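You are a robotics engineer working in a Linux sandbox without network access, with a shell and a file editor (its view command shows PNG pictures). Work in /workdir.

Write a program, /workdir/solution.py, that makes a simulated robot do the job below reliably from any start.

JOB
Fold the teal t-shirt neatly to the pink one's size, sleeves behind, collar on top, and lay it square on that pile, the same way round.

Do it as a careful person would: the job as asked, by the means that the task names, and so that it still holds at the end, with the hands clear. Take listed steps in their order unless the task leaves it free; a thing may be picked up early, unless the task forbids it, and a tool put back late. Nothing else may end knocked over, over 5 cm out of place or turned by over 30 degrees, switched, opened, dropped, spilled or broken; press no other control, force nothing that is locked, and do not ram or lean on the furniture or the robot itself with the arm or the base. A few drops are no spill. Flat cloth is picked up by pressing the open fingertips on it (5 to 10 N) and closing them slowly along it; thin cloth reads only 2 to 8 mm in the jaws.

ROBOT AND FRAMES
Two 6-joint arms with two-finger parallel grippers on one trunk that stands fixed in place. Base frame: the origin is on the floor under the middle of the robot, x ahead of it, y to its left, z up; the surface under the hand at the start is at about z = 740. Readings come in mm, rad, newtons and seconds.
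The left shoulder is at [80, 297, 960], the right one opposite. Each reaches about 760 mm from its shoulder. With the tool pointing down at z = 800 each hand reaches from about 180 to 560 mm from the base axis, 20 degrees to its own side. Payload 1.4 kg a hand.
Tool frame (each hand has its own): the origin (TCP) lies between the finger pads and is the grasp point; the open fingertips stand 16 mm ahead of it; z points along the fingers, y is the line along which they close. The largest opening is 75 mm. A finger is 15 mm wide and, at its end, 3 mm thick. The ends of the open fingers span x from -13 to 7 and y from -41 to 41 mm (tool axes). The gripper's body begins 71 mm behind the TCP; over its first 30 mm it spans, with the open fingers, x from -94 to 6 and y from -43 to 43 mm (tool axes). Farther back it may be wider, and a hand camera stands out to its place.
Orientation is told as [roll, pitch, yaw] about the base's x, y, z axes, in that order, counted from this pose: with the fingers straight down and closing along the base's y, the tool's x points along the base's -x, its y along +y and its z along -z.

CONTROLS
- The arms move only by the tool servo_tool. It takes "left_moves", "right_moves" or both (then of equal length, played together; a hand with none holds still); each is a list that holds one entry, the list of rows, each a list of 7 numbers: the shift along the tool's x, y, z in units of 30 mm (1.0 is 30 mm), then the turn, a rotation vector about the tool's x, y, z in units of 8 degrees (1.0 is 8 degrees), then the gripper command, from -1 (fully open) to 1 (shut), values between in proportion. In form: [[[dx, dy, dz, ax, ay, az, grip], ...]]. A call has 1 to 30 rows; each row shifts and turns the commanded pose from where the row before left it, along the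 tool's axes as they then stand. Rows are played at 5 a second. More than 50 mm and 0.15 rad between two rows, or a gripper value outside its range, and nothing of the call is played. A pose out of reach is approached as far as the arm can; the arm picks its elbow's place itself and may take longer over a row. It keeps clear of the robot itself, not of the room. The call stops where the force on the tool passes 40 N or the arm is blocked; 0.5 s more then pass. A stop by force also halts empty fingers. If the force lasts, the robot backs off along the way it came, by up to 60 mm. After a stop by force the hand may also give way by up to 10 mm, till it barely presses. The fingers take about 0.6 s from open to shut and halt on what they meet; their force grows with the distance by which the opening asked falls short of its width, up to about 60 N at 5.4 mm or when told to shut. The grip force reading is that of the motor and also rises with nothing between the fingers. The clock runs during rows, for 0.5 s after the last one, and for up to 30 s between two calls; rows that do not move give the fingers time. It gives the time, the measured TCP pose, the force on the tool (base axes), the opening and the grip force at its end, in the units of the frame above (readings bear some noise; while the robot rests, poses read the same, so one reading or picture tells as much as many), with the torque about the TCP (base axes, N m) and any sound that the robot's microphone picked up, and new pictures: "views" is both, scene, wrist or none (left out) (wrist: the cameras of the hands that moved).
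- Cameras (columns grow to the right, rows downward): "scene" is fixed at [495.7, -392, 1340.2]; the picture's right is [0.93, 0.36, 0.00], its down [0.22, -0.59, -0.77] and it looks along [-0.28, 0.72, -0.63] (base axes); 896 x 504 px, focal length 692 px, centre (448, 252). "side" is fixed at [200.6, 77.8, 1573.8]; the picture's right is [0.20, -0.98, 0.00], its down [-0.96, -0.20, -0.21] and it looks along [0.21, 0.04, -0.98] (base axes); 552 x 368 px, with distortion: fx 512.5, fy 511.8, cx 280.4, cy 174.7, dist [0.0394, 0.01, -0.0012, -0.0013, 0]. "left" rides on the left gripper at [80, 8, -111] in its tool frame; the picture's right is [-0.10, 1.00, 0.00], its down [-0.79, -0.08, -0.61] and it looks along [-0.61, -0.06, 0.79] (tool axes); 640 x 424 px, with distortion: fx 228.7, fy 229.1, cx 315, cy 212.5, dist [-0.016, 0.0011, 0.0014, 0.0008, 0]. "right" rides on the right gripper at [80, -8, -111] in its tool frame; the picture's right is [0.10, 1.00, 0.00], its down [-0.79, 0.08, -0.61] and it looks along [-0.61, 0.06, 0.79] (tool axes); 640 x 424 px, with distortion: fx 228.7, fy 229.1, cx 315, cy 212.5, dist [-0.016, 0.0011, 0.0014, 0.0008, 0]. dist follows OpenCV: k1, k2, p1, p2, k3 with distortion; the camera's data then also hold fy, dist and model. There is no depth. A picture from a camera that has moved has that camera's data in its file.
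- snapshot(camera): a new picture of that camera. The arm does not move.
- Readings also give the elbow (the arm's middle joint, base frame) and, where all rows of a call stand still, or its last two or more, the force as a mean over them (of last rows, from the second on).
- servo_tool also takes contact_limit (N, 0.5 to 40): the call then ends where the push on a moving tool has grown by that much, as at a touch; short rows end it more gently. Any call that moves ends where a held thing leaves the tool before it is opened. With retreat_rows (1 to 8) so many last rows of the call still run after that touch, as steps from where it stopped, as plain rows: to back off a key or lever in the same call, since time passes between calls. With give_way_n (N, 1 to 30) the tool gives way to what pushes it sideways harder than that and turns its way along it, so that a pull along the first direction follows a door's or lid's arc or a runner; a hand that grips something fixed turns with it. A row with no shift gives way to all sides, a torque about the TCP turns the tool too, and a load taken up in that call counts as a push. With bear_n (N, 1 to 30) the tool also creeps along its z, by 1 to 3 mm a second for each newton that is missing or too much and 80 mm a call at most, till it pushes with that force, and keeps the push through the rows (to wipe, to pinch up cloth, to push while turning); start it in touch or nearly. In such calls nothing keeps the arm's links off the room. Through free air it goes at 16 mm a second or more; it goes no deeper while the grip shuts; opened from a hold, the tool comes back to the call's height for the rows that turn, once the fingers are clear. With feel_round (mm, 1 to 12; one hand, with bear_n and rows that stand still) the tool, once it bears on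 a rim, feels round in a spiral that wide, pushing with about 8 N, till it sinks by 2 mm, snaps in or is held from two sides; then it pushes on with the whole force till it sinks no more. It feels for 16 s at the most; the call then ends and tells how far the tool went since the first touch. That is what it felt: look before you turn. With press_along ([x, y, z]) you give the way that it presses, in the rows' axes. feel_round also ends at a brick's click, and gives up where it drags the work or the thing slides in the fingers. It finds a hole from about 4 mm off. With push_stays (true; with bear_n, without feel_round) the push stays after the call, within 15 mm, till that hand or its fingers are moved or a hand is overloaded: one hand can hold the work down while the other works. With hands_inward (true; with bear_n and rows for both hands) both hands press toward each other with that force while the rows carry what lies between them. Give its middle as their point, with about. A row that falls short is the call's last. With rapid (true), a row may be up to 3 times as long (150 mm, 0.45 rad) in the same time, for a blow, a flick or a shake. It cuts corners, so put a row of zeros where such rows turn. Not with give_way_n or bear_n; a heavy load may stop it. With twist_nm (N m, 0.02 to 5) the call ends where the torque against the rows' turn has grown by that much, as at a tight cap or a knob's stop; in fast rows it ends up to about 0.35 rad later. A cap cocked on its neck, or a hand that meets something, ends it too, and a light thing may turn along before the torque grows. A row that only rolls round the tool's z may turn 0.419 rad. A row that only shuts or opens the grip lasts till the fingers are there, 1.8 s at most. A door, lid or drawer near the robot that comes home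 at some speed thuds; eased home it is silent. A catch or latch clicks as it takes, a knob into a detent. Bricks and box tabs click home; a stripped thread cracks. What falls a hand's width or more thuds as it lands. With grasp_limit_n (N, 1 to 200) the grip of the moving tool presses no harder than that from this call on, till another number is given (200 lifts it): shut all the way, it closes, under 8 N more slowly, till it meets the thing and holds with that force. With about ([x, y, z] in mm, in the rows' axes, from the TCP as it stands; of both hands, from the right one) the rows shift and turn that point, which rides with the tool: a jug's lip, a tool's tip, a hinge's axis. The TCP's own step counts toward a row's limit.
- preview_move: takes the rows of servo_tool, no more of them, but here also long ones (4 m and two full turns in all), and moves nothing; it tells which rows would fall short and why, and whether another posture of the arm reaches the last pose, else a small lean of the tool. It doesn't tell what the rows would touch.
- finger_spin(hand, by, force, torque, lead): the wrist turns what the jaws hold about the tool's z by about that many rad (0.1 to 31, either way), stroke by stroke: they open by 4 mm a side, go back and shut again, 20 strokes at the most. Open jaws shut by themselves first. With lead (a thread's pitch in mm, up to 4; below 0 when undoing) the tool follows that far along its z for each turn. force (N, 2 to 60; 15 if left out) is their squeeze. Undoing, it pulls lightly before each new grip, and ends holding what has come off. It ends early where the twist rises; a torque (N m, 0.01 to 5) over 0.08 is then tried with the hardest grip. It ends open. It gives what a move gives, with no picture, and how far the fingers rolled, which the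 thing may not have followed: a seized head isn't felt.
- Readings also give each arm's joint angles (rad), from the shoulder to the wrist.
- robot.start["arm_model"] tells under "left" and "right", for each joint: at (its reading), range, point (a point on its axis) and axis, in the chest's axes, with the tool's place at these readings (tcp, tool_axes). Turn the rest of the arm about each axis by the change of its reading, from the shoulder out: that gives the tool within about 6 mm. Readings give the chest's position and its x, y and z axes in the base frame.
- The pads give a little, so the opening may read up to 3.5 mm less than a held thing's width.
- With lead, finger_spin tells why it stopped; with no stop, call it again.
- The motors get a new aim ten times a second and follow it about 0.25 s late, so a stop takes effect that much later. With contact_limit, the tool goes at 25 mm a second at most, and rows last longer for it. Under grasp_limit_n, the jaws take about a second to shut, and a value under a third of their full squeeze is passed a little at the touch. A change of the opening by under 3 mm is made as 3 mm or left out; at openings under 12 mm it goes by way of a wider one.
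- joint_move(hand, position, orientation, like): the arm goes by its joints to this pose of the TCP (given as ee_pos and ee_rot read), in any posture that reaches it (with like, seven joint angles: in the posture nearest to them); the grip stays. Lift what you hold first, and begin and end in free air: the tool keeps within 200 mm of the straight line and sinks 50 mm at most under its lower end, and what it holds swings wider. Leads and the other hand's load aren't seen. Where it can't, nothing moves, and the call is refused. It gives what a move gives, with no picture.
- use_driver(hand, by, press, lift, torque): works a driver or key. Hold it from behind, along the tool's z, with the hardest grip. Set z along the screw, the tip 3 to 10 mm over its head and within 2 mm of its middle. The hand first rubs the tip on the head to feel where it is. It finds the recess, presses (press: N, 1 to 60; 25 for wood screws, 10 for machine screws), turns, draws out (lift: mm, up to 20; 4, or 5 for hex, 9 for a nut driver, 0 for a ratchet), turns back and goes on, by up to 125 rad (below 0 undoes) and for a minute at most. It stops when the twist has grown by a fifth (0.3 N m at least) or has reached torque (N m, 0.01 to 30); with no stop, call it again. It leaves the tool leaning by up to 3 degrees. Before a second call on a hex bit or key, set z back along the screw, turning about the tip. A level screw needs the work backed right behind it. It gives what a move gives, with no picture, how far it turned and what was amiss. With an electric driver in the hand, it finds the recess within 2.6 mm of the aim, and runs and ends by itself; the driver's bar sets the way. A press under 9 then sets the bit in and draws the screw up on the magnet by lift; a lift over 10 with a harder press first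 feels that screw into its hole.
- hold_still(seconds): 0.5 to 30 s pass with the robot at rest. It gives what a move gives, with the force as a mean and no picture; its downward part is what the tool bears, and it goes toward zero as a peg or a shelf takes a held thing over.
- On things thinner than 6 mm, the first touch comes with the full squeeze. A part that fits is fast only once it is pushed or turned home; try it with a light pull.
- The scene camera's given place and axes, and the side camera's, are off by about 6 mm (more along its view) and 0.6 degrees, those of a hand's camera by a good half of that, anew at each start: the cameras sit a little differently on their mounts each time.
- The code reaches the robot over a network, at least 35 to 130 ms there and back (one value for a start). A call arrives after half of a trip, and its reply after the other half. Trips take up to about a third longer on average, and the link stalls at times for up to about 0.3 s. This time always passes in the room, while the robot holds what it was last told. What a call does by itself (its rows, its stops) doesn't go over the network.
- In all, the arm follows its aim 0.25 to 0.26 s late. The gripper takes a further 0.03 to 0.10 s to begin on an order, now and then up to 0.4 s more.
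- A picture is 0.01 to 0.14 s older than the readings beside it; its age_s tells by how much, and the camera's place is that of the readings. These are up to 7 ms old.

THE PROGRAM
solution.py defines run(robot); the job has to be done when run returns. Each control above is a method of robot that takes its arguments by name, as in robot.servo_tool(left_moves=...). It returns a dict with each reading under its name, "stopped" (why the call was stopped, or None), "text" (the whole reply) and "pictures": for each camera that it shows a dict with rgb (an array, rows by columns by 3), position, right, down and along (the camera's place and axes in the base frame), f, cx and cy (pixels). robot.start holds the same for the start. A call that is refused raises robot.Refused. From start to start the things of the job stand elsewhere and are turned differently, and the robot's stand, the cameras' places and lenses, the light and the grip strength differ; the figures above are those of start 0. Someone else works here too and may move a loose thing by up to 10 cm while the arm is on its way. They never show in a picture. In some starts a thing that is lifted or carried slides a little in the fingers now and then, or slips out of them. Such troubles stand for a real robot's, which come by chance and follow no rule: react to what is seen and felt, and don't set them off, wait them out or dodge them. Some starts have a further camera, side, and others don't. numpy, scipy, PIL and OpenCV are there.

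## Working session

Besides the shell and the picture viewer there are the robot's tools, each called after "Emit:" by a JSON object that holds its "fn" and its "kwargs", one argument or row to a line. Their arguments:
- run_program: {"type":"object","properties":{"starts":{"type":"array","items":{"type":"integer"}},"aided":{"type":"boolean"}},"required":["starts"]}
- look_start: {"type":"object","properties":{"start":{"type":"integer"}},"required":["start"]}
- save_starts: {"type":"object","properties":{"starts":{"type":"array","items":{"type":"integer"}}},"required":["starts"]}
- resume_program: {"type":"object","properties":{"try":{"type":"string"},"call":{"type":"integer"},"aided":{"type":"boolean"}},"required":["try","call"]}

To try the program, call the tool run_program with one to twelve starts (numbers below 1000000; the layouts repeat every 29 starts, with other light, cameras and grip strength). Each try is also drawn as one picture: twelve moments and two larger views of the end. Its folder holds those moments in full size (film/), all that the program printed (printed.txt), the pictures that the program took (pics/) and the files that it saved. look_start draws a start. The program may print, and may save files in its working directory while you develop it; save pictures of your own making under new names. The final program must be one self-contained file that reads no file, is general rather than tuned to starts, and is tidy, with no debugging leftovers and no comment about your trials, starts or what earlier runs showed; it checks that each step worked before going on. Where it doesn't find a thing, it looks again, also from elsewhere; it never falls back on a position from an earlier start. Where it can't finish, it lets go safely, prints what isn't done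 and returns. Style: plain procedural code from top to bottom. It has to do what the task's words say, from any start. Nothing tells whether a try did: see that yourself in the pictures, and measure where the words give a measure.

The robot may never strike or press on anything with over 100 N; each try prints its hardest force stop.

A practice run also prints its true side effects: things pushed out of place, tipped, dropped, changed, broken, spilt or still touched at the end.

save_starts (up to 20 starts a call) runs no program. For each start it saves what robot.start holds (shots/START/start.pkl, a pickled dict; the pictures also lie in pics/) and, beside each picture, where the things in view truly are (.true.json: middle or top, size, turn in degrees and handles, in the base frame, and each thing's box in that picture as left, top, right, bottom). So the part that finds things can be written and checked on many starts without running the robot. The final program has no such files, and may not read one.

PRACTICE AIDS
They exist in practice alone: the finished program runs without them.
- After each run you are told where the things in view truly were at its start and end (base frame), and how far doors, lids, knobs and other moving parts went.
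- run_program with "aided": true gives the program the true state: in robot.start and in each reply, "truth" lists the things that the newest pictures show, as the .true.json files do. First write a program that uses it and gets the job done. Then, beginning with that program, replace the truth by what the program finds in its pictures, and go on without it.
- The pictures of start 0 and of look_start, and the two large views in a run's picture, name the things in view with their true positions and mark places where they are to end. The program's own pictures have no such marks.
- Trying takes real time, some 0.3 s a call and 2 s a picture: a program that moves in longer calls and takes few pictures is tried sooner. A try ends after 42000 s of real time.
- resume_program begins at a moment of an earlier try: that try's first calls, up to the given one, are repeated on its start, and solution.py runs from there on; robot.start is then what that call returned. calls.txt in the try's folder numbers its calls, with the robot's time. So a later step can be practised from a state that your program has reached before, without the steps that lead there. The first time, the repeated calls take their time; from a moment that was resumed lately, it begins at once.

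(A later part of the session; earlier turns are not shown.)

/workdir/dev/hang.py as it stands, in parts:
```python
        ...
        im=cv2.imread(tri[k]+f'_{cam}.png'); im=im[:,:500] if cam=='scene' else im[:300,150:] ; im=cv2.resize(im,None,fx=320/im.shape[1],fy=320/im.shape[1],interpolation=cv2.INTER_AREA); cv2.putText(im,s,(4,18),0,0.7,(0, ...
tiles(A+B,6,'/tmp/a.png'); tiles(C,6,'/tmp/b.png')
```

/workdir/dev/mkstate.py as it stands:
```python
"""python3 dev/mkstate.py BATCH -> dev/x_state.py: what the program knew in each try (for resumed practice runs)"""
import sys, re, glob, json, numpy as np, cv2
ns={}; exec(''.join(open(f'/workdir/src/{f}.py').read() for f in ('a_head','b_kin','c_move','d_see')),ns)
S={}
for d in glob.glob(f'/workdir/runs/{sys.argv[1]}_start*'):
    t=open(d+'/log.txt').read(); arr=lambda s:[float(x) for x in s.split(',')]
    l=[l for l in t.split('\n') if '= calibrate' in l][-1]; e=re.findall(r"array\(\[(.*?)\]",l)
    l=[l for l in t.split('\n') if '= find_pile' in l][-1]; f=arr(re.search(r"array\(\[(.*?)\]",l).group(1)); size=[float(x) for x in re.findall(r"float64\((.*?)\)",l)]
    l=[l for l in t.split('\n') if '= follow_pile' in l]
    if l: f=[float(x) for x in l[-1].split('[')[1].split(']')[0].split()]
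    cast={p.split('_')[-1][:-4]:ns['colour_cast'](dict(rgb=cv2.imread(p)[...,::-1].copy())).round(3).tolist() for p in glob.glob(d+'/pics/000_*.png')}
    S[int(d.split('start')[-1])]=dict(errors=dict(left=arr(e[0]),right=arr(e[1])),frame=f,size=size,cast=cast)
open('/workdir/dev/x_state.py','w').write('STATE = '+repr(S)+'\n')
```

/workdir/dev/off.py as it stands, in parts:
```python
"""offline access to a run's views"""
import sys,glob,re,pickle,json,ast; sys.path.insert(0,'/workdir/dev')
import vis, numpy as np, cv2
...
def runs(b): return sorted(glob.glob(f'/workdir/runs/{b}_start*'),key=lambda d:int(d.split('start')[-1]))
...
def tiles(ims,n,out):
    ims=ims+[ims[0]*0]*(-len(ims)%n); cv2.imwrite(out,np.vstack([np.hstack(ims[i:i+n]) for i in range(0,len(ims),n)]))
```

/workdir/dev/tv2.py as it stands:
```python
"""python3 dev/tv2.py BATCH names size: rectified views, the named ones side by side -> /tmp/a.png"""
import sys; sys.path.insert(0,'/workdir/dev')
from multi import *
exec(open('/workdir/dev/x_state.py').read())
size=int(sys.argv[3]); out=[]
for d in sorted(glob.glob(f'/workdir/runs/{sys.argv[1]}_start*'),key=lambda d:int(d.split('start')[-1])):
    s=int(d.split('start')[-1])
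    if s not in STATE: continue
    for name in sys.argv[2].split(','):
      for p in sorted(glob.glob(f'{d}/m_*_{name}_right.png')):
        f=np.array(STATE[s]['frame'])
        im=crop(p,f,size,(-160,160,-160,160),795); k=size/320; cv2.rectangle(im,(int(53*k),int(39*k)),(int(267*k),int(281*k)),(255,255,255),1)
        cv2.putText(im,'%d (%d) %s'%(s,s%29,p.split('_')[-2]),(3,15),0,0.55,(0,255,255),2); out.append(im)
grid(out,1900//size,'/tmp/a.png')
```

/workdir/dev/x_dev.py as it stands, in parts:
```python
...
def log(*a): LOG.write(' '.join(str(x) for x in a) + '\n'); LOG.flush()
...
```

```bash
cd /workdir; cp -r src dev/src_035; python3 /tmp/sp.py 035; grep -h -m1 'match follow_pile' runs/035*/log.txt | cut -c1-130; grep 'inspect\|widest' runs/035_start{147,151,153}/log.txt | cut -c1-150; python3 dev/mkstate.py 035 >/dev/null 2>&1; python3 dev/tv2.py 035 'i?,end' 316
```

```text
035 147 2 len 231 ang 6 7 pinch 212 held 205 slack 7 air [203, 207, 210] w 4.8 sw -53.0 mv  10.9 -12.1   2.3 0.97  [1.26, 1.57, 0.81, 0.39, 0.05, 0.07] [-18.9 -20.3  -9.6]
035 150 5 len 223 ang 2 4 pinch 199 held 193 slack 6 air [199, 195, 191] w 5.3 sw -87.0 mv  6.  -4.8 -1.3 0.79  [0.44, 0.66, 0.42, 0.34, 0.0, 0.16] [-5.3 -2.7 -0.1]
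035 151 6 len 221 ang 1 4 pinch 195 held 185 slack 9 air [186, 189, 185] w 5.1 sw -87.0 mv 10.7 13.3 -0.3 0.61  [0.29, 0.5, 0.07, 0.06, 0.12, 1.64] [12.6 -7.3 -1.4]
035 153 8 len 227 ang 0 2 pinch 197 held 192 slack 4 air [190, 194, 192] w 5.0 sw -87.0 mv  0.3 -2.  -2.1 0.99  [0.05, 0.36, 0.26, 0.2, 0.04, 1.8] [-12.5  -9.4  -4.6]
035 154 9 len 218 ang -0 6 pinch 187 held 183 slack 5 air [182, 183, 178] w 6.0 sw -87.0 mv  9.8  8.8 -5.4 0.61  [0.65, 0.87, 0.61, 0.56, 0.03, 0.33] [21.9 -1.1 -3.4]
035 156 11 len 227 ang 1 2 pinch 193 held 188 slack 4 air [189, 189, 193] w 4.6 sw -87.0 mv -3.1 -4.2  3.1 0.94  [0.84, 0.91, 0.8, 0.43, 0.01, 0.1] [-15.3 -11.8  -4.8]
035 157 12 len 228 ang 2 3 pinch 198 held 192 slack 6 air [191, 193, 192] w 7.7 sw -87.0 mv -0.5  0.2  0.8 0.92  [0.51, 0.59, 0.46, 0.33, 0.21, 0.32] [-2.1  2.2  7.7]
035 159 14 len 227 ang 2 2 pinch 198 held 194 slack 4 air [198, 194, 194] w 4.1 sw -87.0 mv  2.4  1.5 -0.7 0.84  [0.71, 0.46, 0.31, 0.1, 0.03, 0.26] [8.1 8.3 8.4]
035 160 15 len 230 ang 2 3 pinch 202 held 195 slack 7 air [190, 193, 195] w 5.2 sw -87.0 mv -0.2 -0.5 -0.6 0.79  [0.42, 0.42, 0.47, 0.34, 0.28, 0.11] [-0.6 -8.2 -2.8]
035 162 17 len 224 ang 2 6 pinch 187 held 189 slack -2 air [186, 188, 189] w 5.0 sw -87.0 mv  8.8 -8.2 -3.  0.72  [0.32, 0.54, 0.19, 0.17, 0.26, 0.39] [-5.5  1.2  0.4]
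035 163 18 len 227 ang 1 3 pinch 198 held 192 slack 7 air [193, 196, 190] w 6.4 sw -87.0 mv -0.2 -0.9 -1.3 0.97  [0.45, 0.41, 0.3, 0.31, 0.26, 0.34] [10.3  2.2  7.2]
035 181 7 len 226 ang 2 4 pinch 199 held 195 slack 4 air [193, 196, 198] w 5.0 sw -85.0 mv  5.3 -7.4 -1.7 0.83  [0.39, 0.62, 0.28, 0.24, 0.07, 0.14] [ -5.8 -10.3  -1. ]
    match follow_pile frame [ 346.2 -348.8    5.9] moved [-0.1  0.5 -0.1] lean [-0.1  0.   0.3] met 0.94 541
    match follow_pile frame [ 332.5 -329.7   -7.6] moved [0.6 1.9 0.2] lean [-0.   0.   0.1] met 1.00 613
    match follow_pile frame [ 361.  -306.1   -8.1] moved [-0.1  1.   0. ] lean [-0.  -0.   0.1] met 1.00 430
    match follow_pile frame [ 402.8 -274.1    0.5] moved [ 0.5 -1.6 -0.5] lean [ 0.   0.  -0.1] met 1.00 599
    match follow_pile frame [ 393.  -295.5  -11.1] moved [-0.4 -0.1  0.1] lean [-0.   0.   0.1] met 0.99 560
    match follow_pile frame [ 371.7 -290.2    3.4] moved [-0.1 -1.7 -0.3] lean [ 0.  0. -0.] met 1.00 601
    match follow_pile frame [ 300.1 -296.5    1.1] moved [ 0.8  0.2 -0. ] lean [ 0.   0.  -0.1] met 0.99 429
    match follow_pile frame [ 372.6 -309.9   11.5] moved [-0.6  0.2  0.1] lean [ 0.1  0.  -0.3] met 1.00 609
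    match follow_pile frame [ 364.4 -294.2   -5.6] moved [ 0.1 -1.6 -0.1] lean [-0.   0.   0.1] met 0.99 476
    match follow_pile frame [ 439.4 -317.4   -9.7] moved [ 0.4  0.1 -0. ] lean [ 0.   0.  -0.3] met 1.00 585
    match follow_pile frame [ 392.9 -283.8    7. ] moved [ 0.1 -0.1  0. ] lean [-0.   0.  -0.1] met 1.00 561
    match follow_pile frame [ 396.1 -353.2    2.6] moved [ 0.1  0.8 -0.1] lean [-0.1 -0.   0.4] met 1.00 742
runs/035_start147/log.txt:  = widest_swing -53.0 [-30, -30, -30, -30, -30, -18, -20, -6, -4] trim [0. 0. 0.]
runs/035_start147/log.txt:  = widest_swing -53.0 [-30, -30, -30, -30, -30, -18, -20, -6, -4] trim [0. 0. 0.]
runs/035_start147/log.txt:110 lay_on_pile/inspect        t=182.9 r [ 342.5 -303.3 1042.2] [-10.  -3.  93.] F [3. 0. 2.] w 21.5 0.0 
runs/035_start147/log.txt:112 lay_on_pile/inspect        t=184.3 r [ 345.  -374.3 1042.3] [-10.   0.  93.] F [-1.  1. -0.] w 21.5 0.0 
runs/035_start147/log.txt:  = inspect i1 [1.26, 1.57, 0.81, 0.39, 0.05, 0.07] [-18.9 -20.3  -9.6]
runs/035_start147/log.txt:  = widest_swing -48.0 [-30, -30, -30, -30, -30, -20, -22, -10, -6] trim [-11.4  15.3   4.6]
runs/035_start147/log.txt:130 lay_on_pile/inspect        t=221.0 r [ 343.5 -305.5 1042.5] [-10.  -3.  93.] F [2. 0. 1.] w 21.9 0.0 
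runs/035_start147/log.txt:132 lay_on_pile/inspect        t=222.4 r [ 345.6 -373.6 1042.3] [-10.   1.  94.] F [-1.  1.  0.] w 21.9 0.1 
runs/035_start147/log.txt:  = inspect i2 [1.16, 1.38, 0.75, 0.38, 0.18, 0.07] [-12.6 -12.4  -8.7]
runs/035_start147/log.txt:  = widest_swing -43.0 [-30, -30, -30, -30, -30, -24, -26, -12, -6] trim [-18.9  22.    8.3]
runs/035_start147/log.txt:154 inspect                    t=272.4 r [ 343.3 -303.8 1043. ] [-9. -2. 93.] F [3. 0. 3.] w 22.0 0.0 
runs/035_start147/log.txt:156 inspect                    t=273.9 r [ 346.7 -372.6 1042.1] [-10.   0.  93.] F [-3.  1. -3.] w 22.0 0.0 
runs/035_start147/log.txt:  = inspect end [0.78, 0.93, 0.54, 0.17, 0.01, 0.1] [ -5.2 -18.2 -16.9]
runs/035_start151/log.txt:  = widest_swing -87.0 [-24, -26, -30, -30, -28, -12, -12, 0, 0] trim [0. 0. 0.]
runs/035_start151/log.txt:  = widest_swing -87.0 [-24, -26, -30, -30, -28, -12, -12, 0, 0] trim [0. 0. 0.]
runs/035_start151/log.txt: 84 lay_on_pile/inspect        t=146.2 r [ 368.2 -260.4 1047.8] [-10.  -3.  79.] F [ 2. -1.  0.] w 21.8 0.0 
runs/035_start151/log.txt: 86 lay_on_pile/inspect        t=147.6 r [ 357.6 -330.6 1046.3] [-10.  -1.  79.] F [3. 1. 3.] w 21.8 0.1 
runs/035_start151/log.txt:  = inspect i1 [0.29, 0.5, 0.07, 0.06, 0.12, 1.64] [12.6 -7.3 -1.4]
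runs/035_start151/log.txt:  = widest_swing -89.0 [-22, -26, -28, -30, -26, -10, -10, 0, 0] trim [ 7.6  2.3 -3.6]
runs/035_start151/log.txt:104 lay_on_pile/inspect        t=182.3 r [ 368.7 -263.  1046.2] [-10.  -4.  78.] F [-1. -0. -1.] w 21.8 0.3 
runs/035_start151/log.txt:106 lay_on_pile/inspect        t=183.6 r [ 357.3 -329.3 1046.6] [-10.  -1.  79.] F [ 4. -1.  2.] w 21.8 0.0 
runs/035_start151/log.txt:  = inspect i2 [0.54, 0.55, 0.42, 0.47, 0.14, 3.21] [ 6.4 12.7  5.1]
runs/035_start151/log.txt:  = widest_swing -72.0 [-22, -24, -28, -30, -26, -12, -14, 0, 0] trim [ 11.4 -15.4 -13.8]
runs/035_start151/log.txt:128 inspect                    t=231.0 r [ 368.5 -258.9 1046. ] [-10.  -3.  79.] F [4. 2. 2.] w 22.1 0.0 
runs/035_start151/log.txt:130 inspect                    t=232.3 r [ 356.7 -332.5 1043.6] [-10.  -1.  79.] F [1. 0. 2.] w 22.1 0.1 
runs/035_start151/log.txt:  = inspect end [0.55, 0.5, 0.39, 0.39, 0.43, 1.98] [ 2.1 11.9  5.1]
runs/035_start153/log.txt:  = widest_swing -87.0 [-30, -30, -30, -30, -30, -14, -16, 0, 0] trim [0. 0. 0.]
runs/035_start153/log.txt:  = widest_swing -87.0 [-30, -30, -30, -30, -30, -14, -16, 0, 0] trim [0. 0. 0.]
runs/035_start153/log.txt: 84 lay_on_pile/inspect        t=143.7 r [ 402.  -226.5 1042. ] [-11.  -5.  91.] F [1. 0. 1.] w 21.8 0.0 
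runs/035_start153/log.txt: 86 lay_on_pile/inspect        t=145.1 r [ 402.2 -298.4 1039.5] [-11.  -2.  91.] F [4. 2. 4.] w 21.8 0.1 
runs/035_start153/log.txt:  = inspect i1 [0.05, 0.36, 0.26, 0.2, 0.04, 1.8] [-12.5  -9.4  -4.6]
runs/035_start153/log.txt:  = widest_swing -91.0 [-30, -30, -30, -30, -30, -14, -16, 0, 0] trim [-7.5  4.4 -0.4]
runs/035_start153/log.txt:104 lay_on_pile/inspect        t=187.9 r [ 401.1 -226.6 1042.3] [-11.  -5.  91.] F [3. 1. 2.] w 22.2 0.0 
runs/035_start153/log.txt:106 lay_on_pile/inspect        t=189.3 r [ 400.6 -296.3 1038.5] [-11.  -2.  91.] F [3. 1. 2.] w 22.2 0.1 
runs/035_start153/log.txt:  = inspect i2 [0.72, 0.48, 0.32, 0.32, 0.13, 2.54] [-4.3  6.   1.3]
runs/035_start153/log.txt:  = widest_swing -80.0 [-30, -30, -30, -30, -30, -18, -20, 0, 0] trim [-10.1  -6.7  -6.6]
runs/035_start153/log.txt:128 inspect                    t=238.1 r [ 403.1 -224.1 1041.7] [-10.  -5.  91.] F [5. 1. 2.] w 21.8 0.0 
runs/035_start153/log.txt:130 inspect                    t=239.5 r [ 402.2 -300.  1039.1] [-11.  -2.  91.] F [1. 0. 2.] w 21.8 0.0 
runs/035_start153/log.txt:  = inspect end [0.92, 0.65, 0.34, 0.33, 0.48, 0.18] [12.  16.3 11.2]
```

View /tmp/a.png

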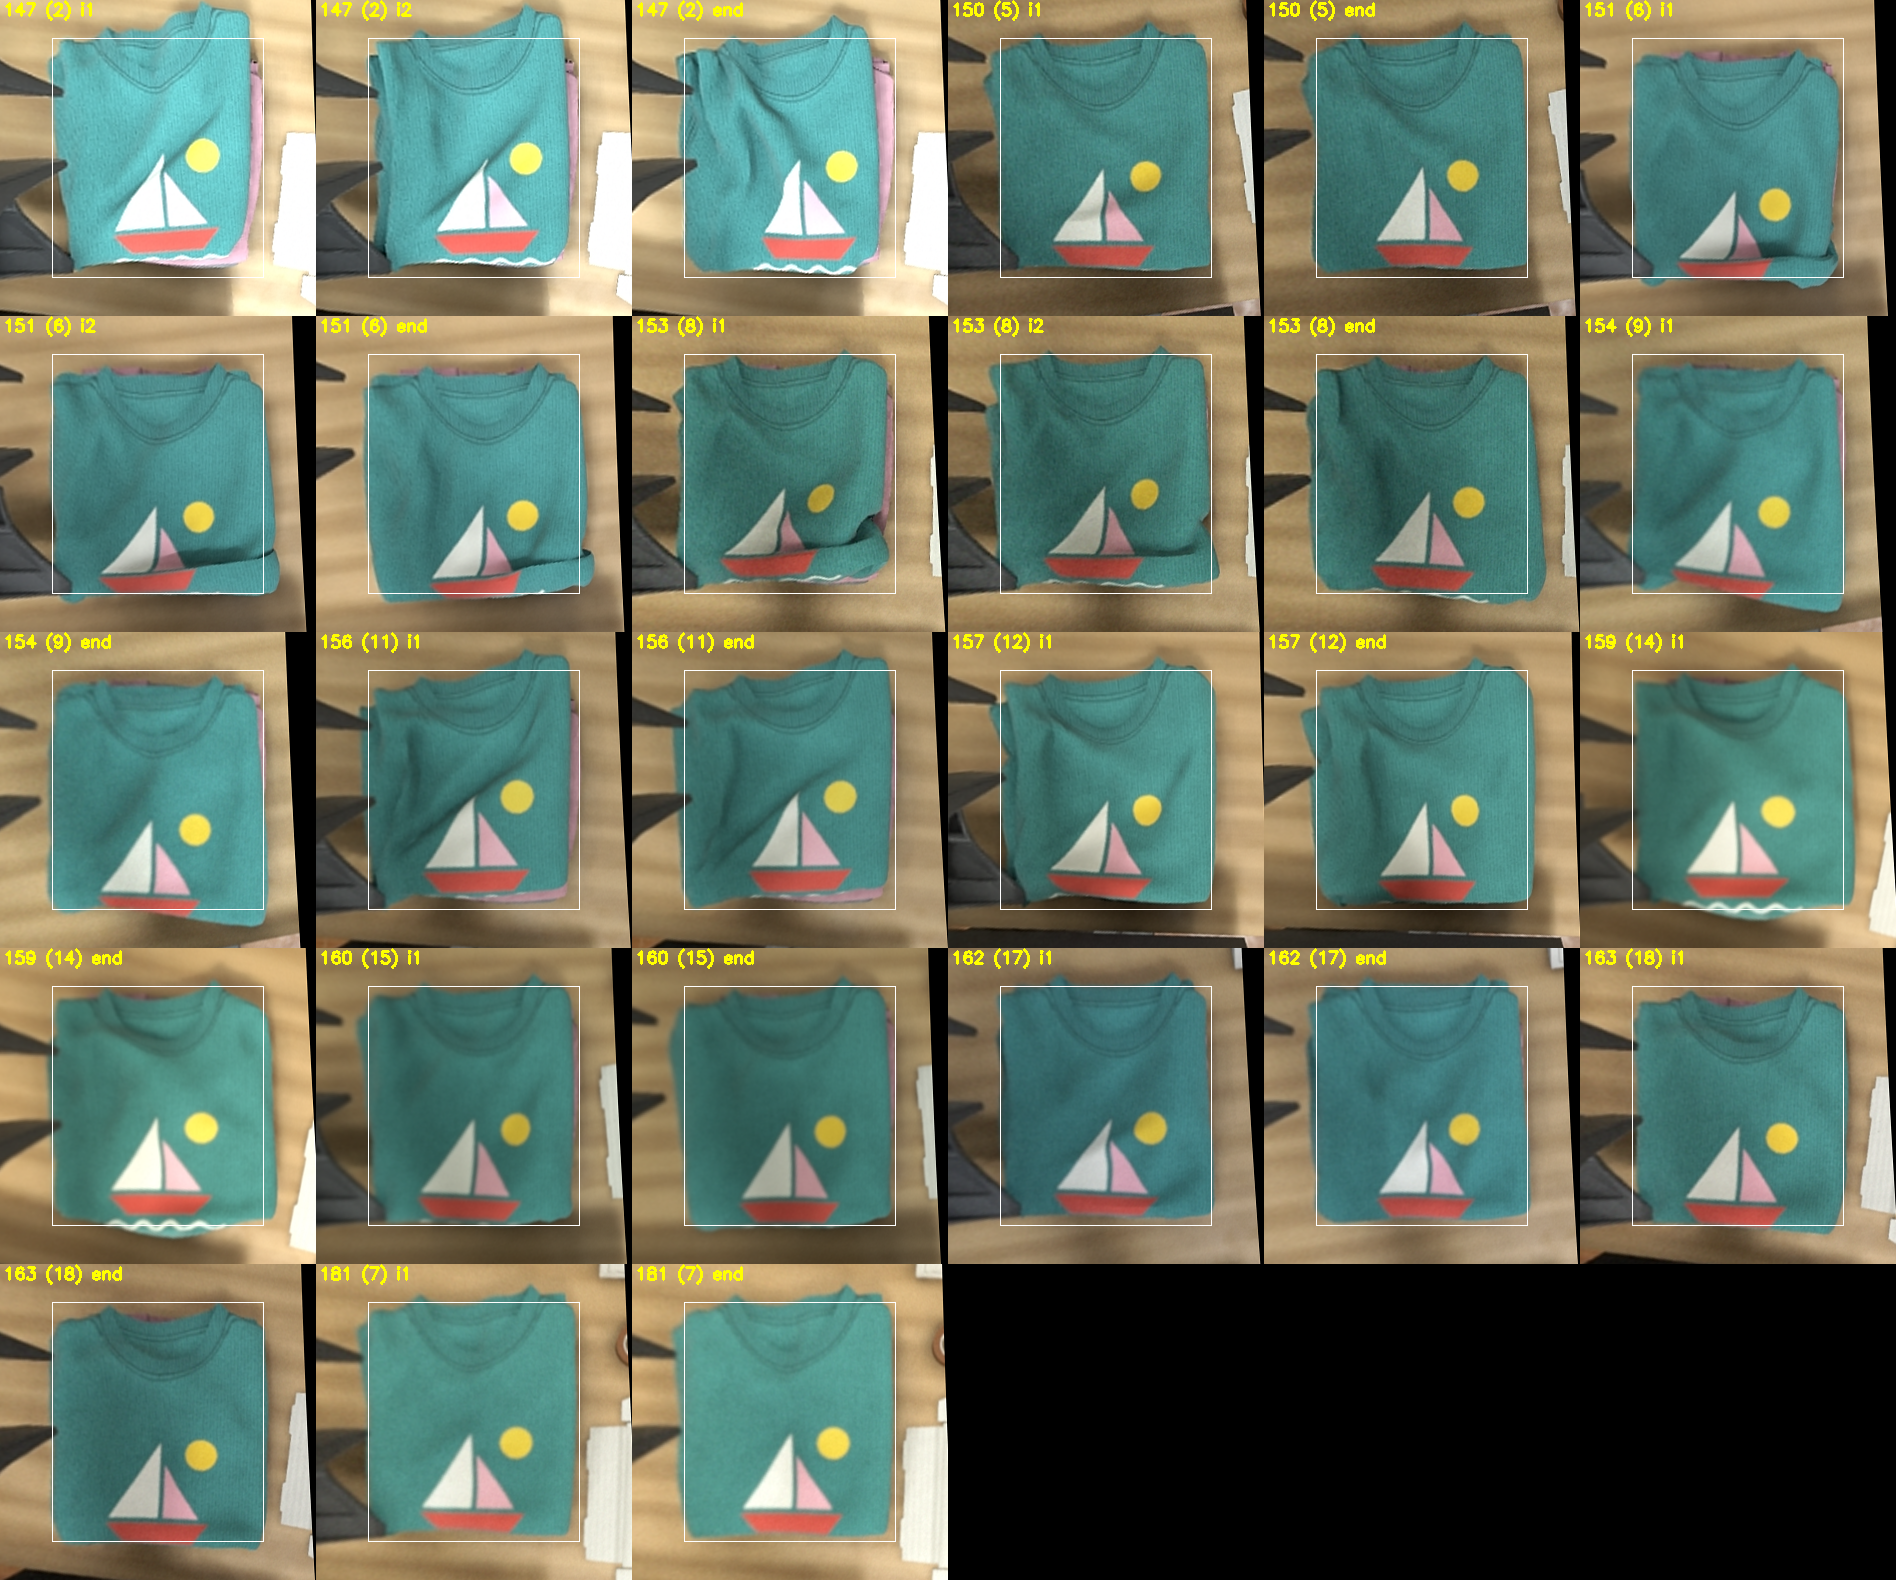

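```bash
cd /workdir; cat > /tmp/hs.py <<'E'
import sys; sys.path.insert(0,'/workdir/dev')
from off import *
rows=[]
for b in sys.argv[2:]:
  for d in runs(b):
    t=open(d+'/log.txt').read(); m=re.search(r'inspect i1 \[(.*?)\] \[(.*?)\]',t)
    if not m: continue
    sh=[float(x) for x in m[1].split(',')]; off=np.array(m[2].split(),float)
    pics=sorted(glob.glob(d+'/pics/*_scene.png')); n=lambda p:p.split('/')[-1][:3]
    trip=[p for p in pics if n(p)!='000' and len(glob.glob(d+'/pics/'+n(p)+'_*.png'))==3]
    rows.append((off[0]+(30 if sh[5]>1.4 else 0),d.split('start')[-1],off[0],sh[5],trip[0]))
rows.sort(); ims=[]
for k,s,o,f,p in rows:
    if sys.argv[1]=='scene': im=cv2.resize(cv2.imread(p)[:,396:],(316,318))
    else: im=cv2.resize(cv2.imread(p.replace('scene',sys.argv[1]))[40:358,290:620],(316,318))
    cv2.putText(im,'%s %+d p%.1f'%(s,o,f),(3,18),0,0.6,(0,255,255),2); ims.append(im)
tiles(ims,6,'/tmp/a.png' if sys.argv[1]=='scene' else '/tmp/b.png')
E
python3 /tmp/hs.py scene 034 035; python3 /tmp/hs.py left 034 035
```

```text
(no output)
```

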